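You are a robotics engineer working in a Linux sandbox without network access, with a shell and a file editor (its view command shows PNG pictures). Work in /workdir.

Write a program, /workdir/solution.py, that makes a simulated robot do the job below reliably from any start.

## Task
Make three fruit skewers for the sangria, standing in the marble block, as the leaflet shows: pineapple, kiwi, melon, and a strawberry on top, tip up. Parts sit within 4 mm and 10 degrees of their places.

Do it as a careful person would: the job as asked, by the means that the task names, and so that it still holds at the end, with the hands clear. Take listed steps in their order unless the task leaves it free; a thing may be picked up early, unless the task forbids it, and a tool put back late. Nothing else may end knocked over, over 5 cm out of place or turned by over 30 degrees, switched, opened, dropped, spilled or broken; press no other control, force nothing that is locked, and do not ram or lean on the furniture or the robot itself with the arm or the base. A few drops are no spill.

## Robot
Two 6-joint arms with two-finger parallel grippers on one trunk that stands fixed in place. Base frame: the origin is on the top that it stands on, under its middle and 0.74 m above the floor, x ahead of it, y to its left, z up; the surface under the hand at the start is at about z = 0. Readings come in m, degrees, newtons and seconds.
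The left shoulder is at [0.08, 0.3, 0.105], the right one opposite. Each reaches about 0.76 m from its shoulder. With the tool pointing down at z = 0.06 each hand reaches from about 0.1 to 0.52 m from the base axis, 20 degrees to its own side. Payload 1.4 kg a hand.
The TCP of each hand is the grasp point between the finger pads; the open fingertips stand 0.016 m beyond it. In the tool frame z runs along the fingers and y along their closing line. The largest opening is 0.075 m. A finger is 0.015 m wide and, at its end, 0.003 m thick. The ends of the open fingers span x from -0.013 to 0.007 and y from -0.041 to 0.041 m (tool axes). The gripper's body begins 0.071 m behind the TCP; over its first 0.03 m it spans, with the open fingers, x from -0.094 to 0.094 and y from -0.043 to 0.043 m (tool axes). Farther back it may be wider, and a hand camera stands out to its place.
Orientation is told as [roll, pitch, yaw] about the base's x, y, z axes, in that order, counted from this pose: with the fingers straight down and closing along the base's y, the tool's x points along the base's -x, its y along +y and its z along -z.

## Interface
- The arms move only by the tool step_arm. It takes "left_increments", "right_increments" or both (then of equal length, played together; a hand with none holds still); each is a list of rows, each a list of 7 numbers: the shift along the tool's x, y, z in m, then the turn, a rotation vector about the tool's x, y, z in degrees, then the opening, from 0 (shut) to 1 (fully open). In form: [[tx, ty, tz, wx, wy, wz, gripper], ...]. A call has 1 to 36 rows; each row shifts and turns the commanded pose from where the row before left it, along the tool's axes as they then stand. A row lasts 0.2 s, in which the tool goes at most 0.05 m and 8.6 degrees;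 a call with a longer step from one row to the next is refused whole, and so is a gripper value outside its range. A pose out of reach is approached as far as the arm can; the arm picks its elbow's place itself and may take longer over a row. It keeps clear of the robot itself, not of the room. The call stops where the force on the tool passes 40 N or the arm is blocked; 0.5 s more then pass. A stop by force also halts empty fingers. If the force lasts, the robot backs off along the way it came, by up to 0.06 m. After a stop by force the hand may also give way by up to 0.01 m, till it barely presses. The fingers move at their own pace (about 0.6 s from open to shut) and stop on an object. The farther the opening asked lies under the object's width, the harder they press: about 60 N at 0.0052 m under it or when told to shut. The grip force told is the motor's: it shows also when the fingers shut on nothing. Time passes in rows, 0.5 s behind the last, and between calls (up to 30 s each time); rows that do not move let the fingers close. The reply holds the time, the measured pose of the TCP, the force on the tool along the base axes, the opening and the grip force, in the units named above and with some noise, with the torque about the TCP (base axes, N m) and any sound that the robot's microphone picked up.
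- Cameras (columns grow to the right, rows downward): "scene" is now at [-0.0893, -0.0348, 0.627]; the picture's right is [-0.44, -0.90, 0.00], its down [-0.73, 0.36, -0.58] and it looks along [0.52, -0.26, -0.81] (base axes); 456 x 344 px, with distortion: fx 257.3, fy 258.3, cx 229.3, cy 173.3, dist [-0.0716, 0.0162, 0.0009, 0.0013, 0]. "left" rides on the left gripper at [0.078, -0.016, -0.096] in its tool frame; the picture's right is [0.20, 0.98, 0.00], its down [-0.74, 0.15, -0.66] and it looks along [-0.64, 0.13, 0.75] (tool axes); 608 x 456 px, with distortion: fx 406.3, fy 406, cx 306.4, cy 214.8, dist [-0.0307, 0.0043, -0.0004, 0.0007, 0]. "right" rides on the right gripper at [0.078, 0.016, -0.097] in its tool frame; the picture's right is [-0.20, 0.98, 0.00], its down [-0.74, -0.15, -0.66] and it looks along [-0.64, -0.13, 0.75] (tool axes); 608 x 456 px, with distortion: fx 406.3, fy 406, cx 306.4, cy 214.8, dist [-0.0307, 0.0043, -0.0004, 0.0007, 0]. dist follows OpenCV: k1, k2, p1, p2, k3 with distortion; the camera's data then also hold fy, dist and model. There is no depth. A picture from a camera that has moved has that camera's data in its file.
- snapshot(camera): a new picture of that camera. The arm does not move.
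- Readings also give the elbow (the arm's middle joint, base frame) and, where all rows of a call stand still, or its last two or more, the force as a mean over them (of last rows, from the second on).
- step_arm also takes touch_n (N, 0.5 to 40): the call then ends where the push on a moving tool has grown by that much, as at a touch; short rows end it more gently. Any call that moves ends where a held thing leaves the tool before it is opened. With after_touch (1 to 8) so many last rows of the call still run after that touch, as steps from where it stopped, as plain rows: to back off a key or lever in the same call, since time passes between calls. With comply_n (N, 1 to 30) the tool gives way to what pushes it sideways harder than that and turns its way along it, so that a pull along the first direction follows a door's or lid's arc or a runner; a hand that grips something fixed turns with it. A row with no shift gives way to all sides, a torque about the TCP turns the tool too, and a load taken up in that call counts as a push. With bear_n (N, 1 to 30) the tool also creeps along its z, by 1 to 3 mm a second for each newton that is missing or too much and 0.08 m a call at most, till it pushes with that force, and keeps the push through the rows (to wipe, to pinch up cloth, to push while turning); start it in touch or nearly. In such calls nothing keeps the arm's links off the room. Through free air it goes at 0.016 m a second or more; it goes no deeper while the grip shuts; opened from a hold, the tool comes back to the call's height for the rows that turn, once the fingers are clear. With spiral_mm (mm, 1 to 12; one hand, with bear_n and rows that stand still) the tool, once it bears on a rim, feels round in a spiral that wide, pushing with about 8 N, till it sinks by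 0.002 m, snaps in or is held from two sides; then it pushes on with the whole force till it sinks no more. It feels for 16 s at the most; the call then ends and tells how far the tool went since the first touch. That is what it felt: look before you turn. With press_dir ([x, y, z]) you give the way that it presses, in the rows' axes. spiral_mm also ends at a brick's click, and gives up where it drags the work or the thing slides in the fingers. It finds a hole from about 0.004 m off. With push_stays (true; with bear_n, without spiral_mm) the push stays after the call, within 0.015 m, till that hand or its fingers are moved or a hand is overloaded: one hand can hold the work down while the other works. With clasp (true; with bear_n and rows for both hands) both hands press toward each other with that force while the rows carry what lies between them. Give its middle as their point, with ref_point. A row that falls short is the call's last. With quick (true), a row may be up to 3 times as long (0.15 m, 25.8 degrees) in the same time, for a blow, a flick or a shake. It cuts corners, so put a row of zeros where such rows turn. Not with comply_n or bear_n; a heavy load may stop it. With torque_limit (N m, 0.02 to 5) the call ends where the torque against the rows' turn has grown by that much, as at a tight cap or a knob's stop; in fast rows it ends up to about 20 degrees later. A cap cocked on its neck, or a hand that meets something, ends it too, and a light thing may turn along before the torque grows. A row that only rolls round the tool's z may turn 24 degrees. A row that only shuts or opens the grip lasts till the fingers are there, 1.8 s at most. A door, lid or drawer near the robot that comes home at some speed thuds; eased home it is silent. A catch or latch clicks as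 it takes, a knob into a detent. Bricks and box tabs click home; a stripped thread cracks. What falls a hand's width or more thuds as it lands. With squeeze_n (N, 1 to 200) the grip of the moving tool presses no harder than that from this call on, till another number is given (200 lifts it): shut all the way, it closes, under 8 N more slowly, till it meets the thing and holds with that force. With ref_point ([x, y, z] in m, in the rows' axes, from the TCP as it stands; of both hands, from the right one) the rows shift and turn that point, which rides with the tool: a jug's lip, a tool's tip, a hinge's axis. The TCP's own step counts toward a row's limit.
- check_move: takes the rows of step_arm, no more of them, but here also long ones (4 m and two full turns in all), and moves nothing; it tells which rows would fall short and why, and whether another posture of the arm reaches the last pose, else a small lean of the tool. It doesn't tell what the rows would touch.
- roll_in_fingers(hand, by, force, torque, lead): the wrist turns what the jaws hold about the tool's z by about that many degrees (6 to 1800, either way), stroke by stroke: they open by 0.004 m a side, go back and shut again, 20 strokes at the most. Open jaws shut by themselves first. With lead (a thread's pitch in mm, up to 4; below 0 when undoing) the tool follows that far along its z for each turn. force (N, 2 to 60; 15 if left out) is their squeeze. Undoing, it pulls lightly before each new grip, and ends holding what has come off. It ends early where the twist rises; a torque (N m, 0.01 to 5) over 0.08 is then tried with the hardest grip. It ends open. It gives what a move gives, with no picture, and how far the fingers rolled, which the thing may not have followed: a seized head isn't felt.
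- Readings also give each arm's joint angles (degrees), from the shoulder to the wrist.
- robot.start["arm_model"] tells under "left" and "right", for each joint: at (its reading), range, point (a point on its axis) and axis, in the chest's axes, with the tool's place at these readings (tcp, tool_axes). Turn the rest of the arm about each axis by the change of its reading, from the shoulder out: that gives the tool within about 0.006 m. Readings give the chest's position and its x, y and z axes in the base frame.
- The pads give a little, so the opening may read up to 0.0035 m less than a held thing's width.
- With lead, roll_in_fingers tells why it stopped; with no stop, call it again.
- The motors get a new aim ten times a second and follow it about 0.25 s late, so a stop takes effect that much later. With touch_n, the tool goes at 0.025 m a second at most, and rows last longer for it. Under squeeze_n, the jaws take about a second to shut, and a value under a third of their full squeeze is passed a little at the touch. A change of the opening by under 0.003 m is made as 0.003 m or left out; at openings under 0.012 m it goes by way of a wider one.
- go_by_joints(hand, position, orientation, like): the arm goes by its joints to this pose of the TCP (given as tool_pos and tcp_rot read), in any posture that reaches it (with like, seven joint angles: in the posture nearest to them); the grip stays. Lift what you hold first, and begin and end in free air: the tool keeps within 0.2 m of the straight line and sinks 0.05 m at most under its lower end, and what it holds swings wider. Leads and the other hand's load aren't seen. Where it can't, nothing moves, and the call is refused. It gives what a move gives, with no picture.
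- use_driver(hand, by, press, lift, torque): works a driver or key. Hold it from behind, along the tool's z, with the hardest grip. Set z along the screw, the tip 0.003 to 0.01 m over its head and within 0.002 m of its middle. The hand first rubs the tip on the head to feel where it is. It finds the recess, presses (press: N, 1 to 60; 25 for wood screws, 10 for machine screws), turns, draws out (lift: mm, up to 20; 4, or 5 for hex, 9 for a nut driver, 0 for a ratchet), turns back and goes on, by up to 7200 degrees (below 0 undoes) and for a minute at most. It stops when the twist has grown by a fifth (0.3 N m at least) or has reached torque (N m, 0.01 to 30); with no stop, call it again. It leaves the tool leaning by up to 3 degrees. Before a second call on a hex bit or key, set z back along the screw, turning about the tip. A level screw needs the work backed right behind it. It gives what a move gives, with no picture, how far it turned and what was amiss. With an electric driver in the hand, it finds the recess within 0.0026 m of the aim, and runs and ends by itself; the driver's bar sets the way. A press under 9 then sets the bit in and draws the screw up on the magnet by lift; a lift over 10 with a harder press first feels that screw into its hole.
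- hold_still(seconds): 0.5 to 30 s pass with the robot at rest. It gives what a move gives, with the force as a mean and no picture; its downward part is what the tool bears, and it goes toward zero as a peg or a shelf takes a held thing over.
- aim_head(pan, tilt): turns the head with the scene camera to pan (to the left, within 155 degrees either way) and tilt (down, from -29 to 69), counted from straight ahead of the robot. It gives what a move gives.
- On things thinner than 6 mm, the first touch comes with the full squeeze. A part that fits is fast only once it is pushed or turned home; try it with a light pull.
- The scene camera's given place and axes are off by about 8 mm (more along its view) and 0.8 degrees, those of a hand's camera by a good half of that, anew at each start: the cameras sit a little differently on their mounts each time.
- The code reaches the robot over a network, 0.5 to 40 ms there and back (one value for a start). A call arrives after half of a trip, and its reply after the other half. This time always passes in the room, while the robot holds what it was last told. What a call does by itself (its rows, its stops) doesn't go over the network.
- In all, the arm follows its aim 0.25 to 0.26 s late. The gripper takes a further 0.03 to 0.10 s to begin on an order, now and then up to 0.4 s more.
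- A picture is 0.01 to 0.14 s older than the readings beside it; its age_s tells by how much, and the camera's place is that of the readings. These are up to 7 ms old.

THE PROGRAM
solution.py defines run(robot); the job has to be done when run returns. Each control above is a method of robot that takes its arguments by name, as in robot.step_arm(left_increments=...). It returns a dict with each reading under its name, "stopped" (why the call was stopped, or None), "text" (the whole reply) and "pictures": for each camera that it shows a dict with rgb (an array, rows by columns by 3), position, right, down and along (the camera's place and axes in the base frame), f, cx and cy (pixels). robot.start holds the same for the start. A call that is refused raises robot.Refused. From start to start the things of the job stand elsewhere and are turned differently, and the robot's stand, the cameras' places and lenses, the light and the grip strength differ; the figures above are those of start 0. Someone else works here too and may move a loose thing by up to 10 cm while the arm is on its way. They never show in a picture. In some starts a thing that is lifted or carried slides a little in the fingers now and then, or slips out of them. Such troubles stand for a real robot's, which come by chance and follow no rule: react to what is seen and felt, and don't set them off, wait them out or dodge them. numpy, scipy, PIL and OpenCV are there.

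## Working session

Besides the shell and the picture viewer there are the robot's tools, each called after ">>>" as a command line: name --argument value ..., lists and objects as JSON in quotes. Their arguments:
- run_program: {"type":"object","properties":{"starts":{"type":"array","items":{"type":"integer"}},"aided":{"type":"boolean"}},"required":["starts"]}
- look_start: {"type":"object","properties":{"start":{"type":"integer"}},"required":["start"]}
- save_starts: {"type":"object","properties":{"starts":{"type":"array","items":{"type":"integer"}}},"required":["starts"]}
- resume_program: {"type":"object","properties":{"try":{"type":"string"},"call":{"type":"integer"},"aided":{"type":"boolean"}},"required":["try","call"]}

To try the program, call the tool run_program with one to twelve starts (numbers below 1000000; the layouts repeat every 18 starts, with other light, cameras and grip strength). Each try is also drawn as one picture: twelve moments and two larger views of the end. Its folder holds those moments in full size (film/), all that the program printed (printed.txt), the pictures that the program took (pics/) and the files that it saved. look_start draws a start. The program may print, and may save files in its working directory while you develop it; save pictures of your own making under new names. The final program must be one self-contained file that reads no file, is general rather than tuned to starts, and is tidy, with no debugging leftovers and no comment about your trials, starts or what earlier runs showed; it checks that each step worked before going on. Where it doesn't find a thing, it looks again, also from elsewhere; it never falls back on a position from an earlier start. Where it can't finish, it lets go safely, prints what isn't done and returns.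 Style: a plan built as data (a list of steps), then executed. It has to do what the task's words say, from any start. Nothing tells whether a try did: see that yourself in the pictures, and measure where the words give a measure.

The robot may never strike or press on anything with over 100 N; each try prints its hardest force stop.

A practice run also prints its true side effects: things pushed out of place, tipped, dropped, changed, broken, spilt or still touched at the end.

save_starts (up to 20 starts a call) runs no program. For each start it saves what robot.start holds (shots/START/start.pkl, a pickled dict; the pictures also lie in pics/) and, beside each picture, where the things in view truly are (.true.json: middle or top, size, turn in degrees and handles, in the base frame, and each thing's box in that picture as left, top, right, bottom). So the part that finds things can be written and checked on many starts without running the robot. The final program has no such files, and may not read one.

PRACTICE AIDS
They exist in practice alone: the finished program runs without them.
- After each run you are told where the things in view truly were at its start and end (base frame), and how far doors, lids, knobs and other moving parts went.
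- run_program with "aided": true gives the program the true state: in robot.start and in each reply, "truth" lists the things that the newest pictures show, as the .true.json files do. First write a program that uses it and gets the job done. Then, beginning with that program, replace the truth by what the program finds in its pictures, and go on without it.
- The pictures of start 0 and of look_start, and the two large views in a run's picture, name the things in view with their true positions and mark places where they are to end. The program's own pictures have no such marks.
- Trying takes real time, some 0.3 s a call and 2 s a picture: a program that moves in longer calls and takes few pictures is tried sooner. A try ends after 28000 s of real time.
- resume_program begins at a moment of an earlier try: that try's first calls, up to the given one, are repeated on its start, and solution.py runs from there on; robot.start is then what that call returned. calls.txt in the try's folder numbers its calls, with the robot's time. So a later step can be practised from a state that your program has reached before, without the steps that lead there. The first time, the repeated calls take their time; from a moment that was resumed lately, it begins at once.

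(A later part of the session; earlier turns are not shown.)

```bash
cd /workdir && cat dev/src/60_scene.py dev/src/50_space.py
```

```text
# ---------------------------------------------------------------- the scene

ON_TABLE, IN_SLOT = spread(12, 12, 0.2, 0.05, 0.05, 4), spread(1.5, 1.5, 0.7, 5, 5, 0)
ON_PLATE, FALLEN = spread(8, 8, 0.8, 0.7, 0.7, 15), spread(8, 8, 3, 5, 5, 15)
IN_HOLE, ON_SKEWER = spread(0.5, 0.5, 0.7, 1.5, 1.5, 0), spread(1.2, 1.2, 1.5, 3, 3, 12)
LEAST_SHARE = {'hand': 0.6, 'block': 0.7, 'holder': 0.75, 'skewer': 0.55}
OUTLOOKS = [(0, 0), (30, 0), (-30, 0), (0, 12), (60, 0), (-55, 8)]
CALIBRATION_VIEWS = [(0, 10, 0.32), (45, 20, 0.3), (80, 0, 0.28), (0, 35, 0.27), (-45, 25, 0.3), (-80, 5, 0.28)]


def on_plate(place):
    """The pose of a fruit that stands level on a plate, beneath a place."""
    return pose((*place[:2, 3], PLATE_FLOOR), heading(place[:3, 0]) * UP)


class Scene:
    """What is known of the things on the table, and the moves that serve to look at them."""

    def __init__(self, robot):
        self.robot, self.belief, self.random = robot, Belief(), np.random.default_rng(1)
        self.arms = [Arm(robot, self.belief, side) for side in ('right', 'left')]
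        self.head = Frame(self.belief, np.eye(4), spread(7, 7, 10, 0.8, 0.8, 0.8))
        self.outlook, self.outlooks = robot.start['head pan, tilt'], cycle(OUTLOOKS)
        self.block = self.holder = None
        self.loose, self.stacks, self.hints, self.wall = [], [[] for _ in HOLES], [], 1.0
        self.fallen, self.failures = [], 0

    def things(self):
        return [thing for thing in [self.block, self.holder, *self.loose, *sum(self.stacks, [])] if thing]

    def spare(self, shape):
        return [thing for thing in self.loose if thing.shape is shape]

    # ---- moving

    def space(self, arm, opening=None, without=(), floor=PLATE_FLOOR):
        """The room for an arm as it is, or as it would be with another opening, without some things, over a floor."""
        other = self.arms[arm is self.arms[0]]
        obstacles = np.vstack([POLE, other.base] + [thing.balls for thing in self.things() if thing not in without])
        load = np.zeros((0, 4))
        if arm.load and arm.load not in without:
            load = np.c_[carry(arm.load.value, arm.load.shape.balls[:, :3]), arm.load.shape.balls[:, 3]]
        return Space(arm, obstacles, self.wall, floor, opening or arm.opening, load)

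    def go(self, arm, q):
        """Take a free way to the readings q; the other arm gets out of the way first."""
        if q is not PARKED:
            self.park(self.arms[arm is self.arms[0]])
        arm.follow([[corner] for corner in self.space(arm).route(q, self.random)])

    def park(self, arm):
        if abs(arm.q - PARKED).max() > 5 * DEG:
            self.go(arm, PARKED)

    def varied(self, costs):
        """Costs that scatter the more the oftener the step has failed, so that it is tried in other ways."""
        return costs + 1.5 * self.failures * self.random.random(costs.shape)

    def go_best(self, arm, goals, costs):
        """Go to the cheapest of the goals to which there is a way, and tell which that was."""
        for index in np.argsort(self.varied(costs))[:4]:
            if np.isfinite(costs[index]):
                try:
                    self.go(arm, goals[index])
                    return index
                except NoWay:
                    continue
        raise NoWay(f'the {arm.side} arm cannot get there')

    def draw_back(self, arm):
        """Lift the hand a little and pull it toward its shoulder, away from whatever it may be near."""
        goal = arm.pose
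        outward = (goal[:3, 3] - arm.shoulder) * (1, 1, 0)
        goal[:3, 3] -= outward * max(0, 1 - 0.25 / norm(outward))
        goal[2, 3] = 0.15
        arm.follow([arm.straight(goal)])

    def advance(self, arm, space, poses, least, stride):
        """Take the tool through poses for as long as they are within reach and clear."""
        q, costs = space.rate(np.reshape(poses, (-1, 1, 4, 4)), least)
        way = q[:np.isfinite(costs).cumprod().sum(), 0]
        if len(way):
            arm.follow([way], stride)

    def rise(self, arm):
        """Lift the hand straight up over everything, since things may not stand where they are thought to."""
        lacking = 0.19 - (arm.load or arm).pose[2, 3]
        if lacking > 0.02:
            self.advance(arm, self.space(arm), pose(np.outer(np.linspace(0.01, lacking, 12), UP)) @ arm.pose, -1, 0.02)

    def withdraw(self, arm):
        """Take the open fingers straight off what stands between them, by the way that has the most room."""
        tool = arm.pose
        ways = [tool[:3, :3] @ (np.sin(angle), 0, -np.cos(angle)) for angle in np.arange(-45, 91, 15) * DEG]
        poses = np.array([pose(np.outer((0.015, 0.03, 0.045), way)) @ tool for way in ways])
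        space = self.space(arm)
        q, costs = space.rate(poses, min(3 * MM, space.clearance(arm.q[None])[0, 0] - MM))
        if np.isfinite(costs).any():
            arm.follow([q[(costs - 100 * space.clearance(q[:, 2])[:, 0]).argmin()]], 0.015)

    def view(self, arm, wanted, point, yaw=0.0, tilt=20 * DEG, distance=0.28):
        """Point the hand's camera at a point, as nearly from the wished side as there is room for."""
        wish, latitude = np.array([yaw, tilt, distance, 0, 0]), np.array([0.5, 0.3, 0.06, 0.025, 0.03])
        space, lens = self.space(arm), arm.eye.value[:3, 3]
        for count, boldness in (700, 2.5), (3000, 5):
            strays = self.random.normal(size=(count, 5)) * np.linspace(0.1, boldness, count)[:, None]
            views = (wish + strays * latitude).clip((-2, -0.4, 0.17, -0.06, -0.015), (2, 1.0, 0.42, 0.06, 0.1))
            turns = pointing(heading(point - arm.shoulder) + views[:, 0], views[:, 1])
            rays = np.c_[np.zeros(count), views[:, 3:]] + (0.06 if arm.load else 0.035) * UP - lens
            aims = lens + views[:, 2:3] * rays / norm(rays, axis=1, keepdims=True)
            q, costs = space.rate(rigid(turns, point - np.einsum('nij,nj->ni', turns, aims))[:, None], space.margin[0])
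            if np.isfinite(costs).sum() >= 5:
                break
        costs = 0.5 * costs + (((views - wish) / latitude) ** 2).sum(1)
        best = np.argsort(costs)[:np.isfinite(costs).sum()]
        best = best[::1 + len(best) // 80][:24]
        hidden = [sum((1 - self.in_sight(arm, q[index, 0], thing)) ** 2 for thing in wanted) for index in best]
        self.go_best(arm, q[best, 0], costs[best] + 10 * np.array(hidden))

    # ---- looking

    def besides(self, thing):
        everything = [other for arm in self.arms for other in (arm.hand, arm.load, arm.limb) if other] + self.things()
        return [other for other in everything if other is not thing]

    def in_sight(self, arm, q, thing):
        """The share of a thing's outline that the hand's camera would see at the readings q."""
        here, arm.q = arm.q, q
        blockers = arm.lens.blockers(thing.shape, thing.pose, self.besides(thing))
        outline = arm.lens.outline(thing.shape, thing.pose, blockers, 9)
        arm.q = here
        return len(outline.pixels) / max(outline.whole, 1)

    @staticmethod
    def blind_spot(picture, thing):
        """What one picture cannot tell of a thing's pose; fruit gives in a grip, so its size says little there."""
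        shape = thing.shape
        ray = carry(inverse(thing.pose), picture.eye.pose[:3, 3]) - min(shape.height / 2, COLLAR) * UP
        cov = np.diag(np.repeat([0.2 * MM, 0.2 * MM / max(shape.height, shape.width)], 3) ** 2)
        cov[:3, :3] += np.outer(ray, ray) * (0.03 if thing.squeezed else 0.002) ** 2
        if shape is SKEWER:
            across = np.cross(ray, UP) / norm(ray[:2])
            cov[3:, 3:] += np.outer(across, across) * DEG ** 2
        return cov

    def measure(self, picture, thing, doubting=True, least=None):
        """Find a thing in a picture and learn from it; doubting allows that it has shifted. None if it is hidden."""
        others, jacobian, floor = self.besides(thing), thing.seen_from(picture.eye), self.blind_spot(picture, thing)
        for doubt in [share * thing.doubt for share in (0, 0.1, 1)][:3 if doubting else 1]:
            cov = jacobian @ self.belief.cov @ jacobian.T + doubt
            fit = picture.fit(thing.looks, thing.pose, 2 * (cov + floor), others, self.random)
            if fit is None:
                return None
            information, error = fit.information
            information = np.linalg.solve(np.eye(6) + information @ floor, information)
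            surprise = error @ np.linalg.solve(np.eye(6) + information @ cov, information @ error)
            enough = least or LEAST_SHARE.get(thing.shape.name, 0.76 - 0.22 * fit.paint)
            if fit.share > enough and fit.paint > 0.03 and surprise < 22:
                thing.loosen(doubt)
                self.belief.update(jacobian, information, error)
                return True
        return False

    def measure_load(self, picture, arm):
        """Find the part in the hand, even if it has slid or turned far in the fingers."""
        part = arm.load
        if self.measure(picture, part, least=0.68):
            return True
        pad = grasp_of(part.shape).pad
        turns, sinkings = np.arange(-60, 61, 12) * DEG, np.arange(0.012, part.shape.height / 3, 0.01)
        guesses = [arm.pose @ pose(pad, (0, turn, 0)) @ pose(-pad) @ part.value for turn in turns]
        guesses += [part.pose @ pose(-sinking * UP) for sinking in sinkings]
        fit = best_fit(picture.fit(part.looks, guess, part.doubt, self.besides(part), self.random) for guess in guesses)
        if fit and fit.share > (0.7 if lean(inverse(part.pose) @ fit.pose) > 15 * DEG else 0.87):
            part.put(inverse(arm.pose) @ fit.pose, part.doubt, arm)
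        return self.measure(picture, part, least=0.47)

    def look(self, arm, *wanted):
        """Take a picture with a hand's camera and measure what it shows; tells which wanted things it does not."""
        picture = self.picture = Picture(self.robot.snapshot(camera=arm.side)['pictures'][arm.side], arm.eye)
        if not arm.calibrated:
            self.measure(picture, arm.hand, False)
        found = {arm.load: self.measure_load(picture, arm)} if arm.load else {}
        sought = [thing for thing in dict.fromkeys([self.block, *wanted]) if thing not in found]
        for thing in sorted(sought, key=lambda thing: (BLOCK, HOLDER, *PARTS).index(thing.shape)):
            found[thing] = self.measure(picture, thing, thing in wanted)
        back = inverse(arm.eye.pose)
        middles = {thing: carry(back, thing.point(thing.shape.height / 2)) for thing in self.things()}
        shown = [thing for thing, at in middles.items()
                 if thing not in found and picture.inside(picture.project(at)) and not self.unsure(arm, thing)]
        for thing in sorted(shown, key=lambda thing: norm(middles[thing]))[:4]:
            self.measure(picture, thing, False)
        return [thing for thing in wanted if found[thing] is False or thing is wanted[0] and not found[thing]]

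    def see(self, arm, *wanted):
        missing = self.look(arm, *wanted)
        if missing:
            raise Unseen(missing[0])

    def inspect(self, arm, wanted, point, yaw=0.0, tilt=20 * DEG, distance=0.28):
        """See things round a point; if need be, from other sides too."""
        for aside in (0, 35, -35):
            self.view(arm, wanted, point, yaw + aside * DEG, tilt, distance)
            missing = self.look(arm, *wanted)
            if not missing:
                return
        raise Unseen(missing[0])

    def unsure(self, arm, thing):
        jacobian = thing.seen_from(arm.eye)[:3]
        return np.trace(jacobian @ self.belief.cov @ jacobian.T) > (6 * MM) ** 2

    def calibrate(self, arm):
        """Learn an arm's errors from views of the block."""
        for yaw, tilt, distance in [] if arm.calibrated else CALIBRATION_VIEWS:
            self.inspect(arm, [self.block], self.block.point(BLOCK.height), yaw * DEG, tilt * DEG, distance)
        arm.calibrated = True

    def nearest_arm(self, point):
        return min(self.arms, key=lambda arm: max(norm((point - arm.shoulder)[:2]), 0.45) - 0.08 * arm.calibrated
                   + 0.01 * norm(point - arm.shoulder))

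    # ---- finding

    def glance(self, pan, tilt):
        """A picture from the head, turned so far from the middle of the work; what looks like fruit is noted."""
        for arm in self.arms:
            self.park(arm)
        self.robot.aim_head(pan=float(self.outlook[0] + pan), tilt=float(min(self.outlook[1] + tilt, 68)))
        data = self.robot.snapshot(camera='scene')['pictures']['scene']
        self.head.put(camera_pose(data), self.head.doubt)
        picture = Picture(data, self.head)
        top = TopView(picture, 0.02)
        self.hints += [(score, shape, point) for shape in FRUITS for score, point in top.fruit(shape)]
        return picture

    def locate(self, picture, shape, known):
        """The block or the holder as a picture shows it, or None; one that is known cannot have gone far."""
        if known and self.measure(picture, known, False):
            return known
        robot = np.vstack([POLE] + [arm.balls for arm in self.arms])
        guesses = TopView(picture, 0.7 * shape.height, robot).stands(shape)
        before, riders, best, found = np.eye(4), [], 1.35, None
        if known:
            before, best = known.pose, 1.15
            riders = [Body(thing.shape, inverse(before) @ thing.pose)
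                      for thing in self.things() if thing.rides_on(known)]
            guesses = [(0.6, before)] + [guess for guess in guesses if norm(change(before, guess[1])[:3]) < 0.15]
        for score, guess in guesses[:8]:
            guess = guess @ pose(turn=np.pi * UP * (guess[:3, 0] @ before[:3, 0] < 0))
            others = [Body(rider.shape, guess @ rider.pose) for rider in riders] + [self.block] * (shape is HOLDER)
            fit = picture.fit(shape, guess, spread(10, 10, 3, 1, 1, 5), others, self.random)
            apart = norm(guess[:2, 3] - self.block.pose[:2, 3]) if shape is HOLDER else 0
            worth = score + fit.share - 1.5 * max(0, apart - 0.3) if fit else 0
            if worth > best:
                best, found = worth, pose(fit.pose[:3, 3] * (1, 1, 0), heading(fit.pose[:3, 0]) * UP)
        if found is None:
            return None
        if not known:
            return Thing(self.belief, shape, found, ON_TABLE)
        known.put(found, ON_TABLE)
        return known

    def survey(self):
        """Find the block, and the holder as long as it is needed, with the head's camera."""
        block, holder = None, self.holder if self.holder and not self.spare(SKEWER) else None
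        for outlook in OUTLOOKS:
            picture = self.glance(*outlook)
            block = block or self.locate(picture, BLOCK, self.block)
            self.block = block or self.block
            holder = holder or block and self.locate(picture, HOLDER, self.holder)
            self.holder = holder or self.holder
            if block and holder:
                self.wall = max(thing.pose[0, 3] for thing in self.things()) + 0.03
                way = block.point(0) - self.head.pose[:3, 3]
                self.outlook = np.degrees([heading(way), np.arcsin(-way[2] / norm(way))])
                return
        raise Trouble(f'the {"holder" if block else "block"} is nowhere to be seen')

    def sight_skewers(self, arm):
        """See from two sides how the skewers stand in the holder; they may lean any way in their slots."""
        skewers = self.spare(SKEWER)
        for skewer in skewers:
            slot = min(SLOTS, key=lambda x: abs(x * MM - skewer.value[0, 3]))
            skewer.put(pose((slot * MM, 0, SLOT_FLOOR)), IN_SLOT, self.holder)
        for yaw in (35, -35) if skewers else ():
            self.inspect(arm, [self.holder, *skewers], self.holder.point(0.06), yaw * DEG, distance=0.32)

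    def discover(self, picture):
        """Take up the fruit that a picture shows and that is not known yet; one that fell may stand anywhere."""
        top, eye = TopView(picture, 0.018), picture.eye.pose[:3, 3]
        for shape in FRUITS:
            fell = shape.name in self.fallen
            floors, doubt = ([2 * MM, 30 * MM], FALLEN) if fell else ([PLATE_FLOOR], ON_PLATE)
            for _, point in top.fruit(shape):
                known = [thing.pose[:3, 3] for thing in self.loose]
                if norm(point - eye) > 0.45 or known and cdist([point], known).min() < 0.028:
                    continue
                sight = (point - eye) / (point - eye)[2]
                guesses = [pose((*(point + sight * (floor - PLATE_FLOOR))[:2], floor), yaw * DEG * UP)
                           for floor in floors for yaw in ([0] if shape.round else [0, 30, 60])]
                fit = best_fit(picture.fit(shape, guess, doubt, self.things(), self.random) for guess in guesses)
                if fit and fit.share > 0.75 and fit.paint > 0.25 and fit.edges > 25:
                    self.loose.append(Thing(self.belief, shape, fit.pose if fell else on_plate(fit.pose), doubt))
                    if not self.measure(picture, self.loose[-1]):
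                        self.loose.pop()
        self.wall = max(thing.pose[0, 3] for thing in self.things()) + 0.03

    def explore(self, shape, point):
        """Look for fruit round a point with the camera of the nearest hand."""
        self.hints = [hint for hint in self.hints if norm(hint[2] - point) > 0.04]
        arm = self.nearest_arm(point)
        self.calibrate(arm)
        with suppress(NoWay):
            self.view(arm, [Body(shape, pose(point * (1, 1, 0)))], point, distance=0.3)
            self.look(arm)
            self.discover(self.picture)

    def gather(self, shape, count):
        """Look wherever a fruit of this kind may be, until so many loose ones are known."""
        for _ in range(10):
            known = [thing.pose[:3, 3] for thing in self.things()]
            self.hints = [(score, kind, point) for score, kind, point in self.hints
                          if cdist([point], known).min() > (0.025 if self.failures else 0.04)
                          and point[0] < self.wall + 0.12 and norm(point - self.block.point(0)) < 0.55]
            if len(self.spare(shape)) >= count:
                return
            hints = [(score + 0.5 * (kind is shape), *point)
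                     for score, kind, point in self.hints if kind is shape or score > 0.6]
            if hints:
                self.explore(shape, np.array(max(hints)[1:]))
            else:
                self.glance(*next(self.outlooks))

    def seek(self, fruit):
        """Find a fruit again that has left the place where it was known."""
        count = len(self.spare(fruit.shape)) + 1
        self.explore(fruit.shape, on_plate(fruit.pose)[:3, 3])
        self.gather(fruit.shape, count)




# ---------------------------------------------------------------- clearances and routes

HAND_BACK = [Solid(box((-80, 35), (-36, 36), (-101, -150))), Solid(box((-115, 35), (-36, 36), (-135, -200))),
             Solid(box((-10, 80), (-16, 16), (-104, -122)))]
CAMERA = box((-19, 19), (-17, 17), (-30, 3))
POLE = np.array([(-0.25 * z, 0, z, 0.045) for z in np.arange(0, 0.5, 0.035)])
LEAFLET_LEAN = 28 * DEG


class Space:
    """The room for one arm, with its fingers at an opening and the balls of a load (tool axes) between them.

    Clearances have three columns: from things, from the floor (a height), and of the hand from its own arm.
    """

    def __init__(self, arm, obstacles, wall, floor, opening, load):
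        self.arm, self.wall, self.floor, self.load = arm, wall, floor, load
        self.obstacles = obstacles[obstacles[:, 2] + obstacles[:, 3] > floor + 6 * MM]
        self.solids = hand_shape(round(opening / MM)).solids + HAND_BACK + [Solid(carry(arm.eye.value, CAMERA))]
        self.corners = np.vstack([solid.points for solid in self.solids])
        self.margin = np.array([0.018, 0.04, 0.004] if arm.calibrated else [0.035, 0.06, 0.004])

    def clearance(self, q):
        frames, balls = self.arm.frames(q), np.vstack([self.obstacles, self.arm.base])
        tool, links = frames[:, 6], link_centres(frames)
        local = carry(inverse(tool), balls[:, :3])
        close = norm(local - (-0.02, 0, -0.08), axis=2) < 0.22
        points, gaps = local[close], np.full(close.shape, 0.2)
        gaps[close] = np.min([solid.distance(points) for solid in self.solids]
                             + [(cdist(points, self.load[:, :3]) - self.load[:, 3]).min(1, initial=0.2)], 0)
        link_gaps = cdist(links.reshape(-1, 3), self.obstacles[:, :3]) - self.obstacles[:, 3] - LINK_RADIUS
        hand = carry(tool, self.corners)
        outer = np.concatenate([hand, carry(tool, self.load[:, :3]) - self.load[:, 3:] * UP], 1)
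        wall_gaps = (self.wall - outer[..., 0]) * np.cos(LEAFLET_LEAN) + outer[..., 2] * np.sin(LEAFLET_LEAN)
        things = np.min([(gaps - balls[:, 3]).min(1), link_gaps.reshape(len(q), -1).min(1), wall_gaps.min(1)], 0)
        camera, outward = carry(tool, carry(self.arm.eye.value, [(0, 0, -0.013)])), self.arm.sense * q[:, 0]
        wrist = carry(frames[:, 5], [-0.035 * UP])[:, 0] - self.arm.shoulder
        own = np.min([norm(links[:, :8] - camera, axis=2).min(1) - 0.068,
                      norm(links[:, :1] - hand, axis=2).min(1) - 0.06,
                      wrist[:, 0] * np.cos(outward) + wrist[:, 1] * np.sin(outward) - 0.02], 0)
        return np.c_[things, outer[..., 2].min(1) - self.floor, own - self.arm.berth]

    def rate(self, poses, least):
        """Readings for each row of tool poses and its cost: infinite if it is out of reach or less clear than least."""
        q, room = self.arm.solve(poses)
        room, clear = np.minimum(room, q[..., 2] - ELBOW_LEAST - 5 * DEG).min(1), np.full((len(q), 3), -1.0)
        reached = room > 1.2 * DEG
        if reached.any():
            clear[reached] = self.clearance(q[reached].reshape(-1, 6)).reshape(reached.sum(), -1, 3).min(1)
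        cost = (1 - np.c_[room, clear[:, ::2]] / (12 * DEG, 0.03, 0.02)).clip(0) ** 2 @ (2, 3, 2)
        cost += 0.5 * (q[:, -1, 4] - np.pi / 2) ** 2 + 0.3 * q[:, -1, 5] ** 2
        return q, np.where((clear > (least, MM, 0)).all(1), cost, np.inf)

    def route(self, goal, random):
        """Corners of a short path to the goal that keeps the margin, or near its ends as much as they allow."""
        arm, ends = self.arm, np.array([self.arm.q, goal])
        end_poses, end_gaps = arm.tool(ends), self.clearance(ends) - 1.5 * MM

        def free_part(a, b):
            """How far the straight way from a to b is free, and whether that is all of it."""
            q = arm.sample([a, b], 0.008)[0]
            tools = arm.tool(q)
            apart = np.stack([norm(change(end, tools) * (1, 1, 1, 0.1, 0.1, 0.1), axis=1) for end in end_poses], 1)
            growth = (apart[..., None] - (0.025, 0, 0.025)).clip(0) * (0.2, 0.4, 0.2)
            needed = np.minimum((end_gaps + growth).min(1), margin)
            count = (self.clearance(q) >= needed).all(1).cumprod().sum()
            return q[:count], count == len(q)

        def shortened(path):
            if len(path) == 1:
                return []
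            skip = next(k for k in range(len(path) - 1, 0, -1) if k == 1 or free_part(path[0], path[k])[1])
            return [path[skip]] + shortened(path[skip:])

        trees = [[[end]] for end in ends]
        for attempt in range(300):
            side, margin = attempt % 2, self.margin * (np.interp(attempt, (30, 130), (1, 0.45)), 1, 1)
            branch = trees[side][random.integers(len(trees[side]))]
            if attempt:
                shift = random.normal((0, 0, 1, 0, 0, 0), (0.5, 0.5, 0.4, 1.5, 1.5, 3)) * random.uniform(0.03, 0.1)
                rows = joint_jacobian(arm.frames(branch[-1]))
                target = branch[-1] + np.linalg.solve(rows.T @ rows + 1e-3 * np.eye(6), rows.T @ shift)
                steps = free_part(branch[-1], target.clip(arm.low + DEG, arm.high - DEG))[0]
                if len(steps) < 3:
                    continue
                branch = branch + [steps[-1]]
                trees[side].append(branch)
            others = trees[1 - side]
            for other in [others[-1], min(others, key=lambda other: norm(other[-1] - branch[-1]))][:len(others)]:
                if free_part(branch[-1], other[-1])[1]:
                    return shortened((branch + other[::-1])[::1 - 2 * side])
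        raise NoWay(f'no free way for the {arm.side} arm')
```

```bash
cd /workdir && ls runs/035_start9 | head; wc -l runs/035_start9/log.txt; grep -n "" runs/035_start9/log.txt | sed -n '/\[29[0-9]\]/,$p' | cut -c1-220 | head -150
```

```text
calls.txt
film
film.png
log.pkl
log.txt
pics
printed.txt
solution.py
states.pkl
431 runs/035_start9/log.txt
```

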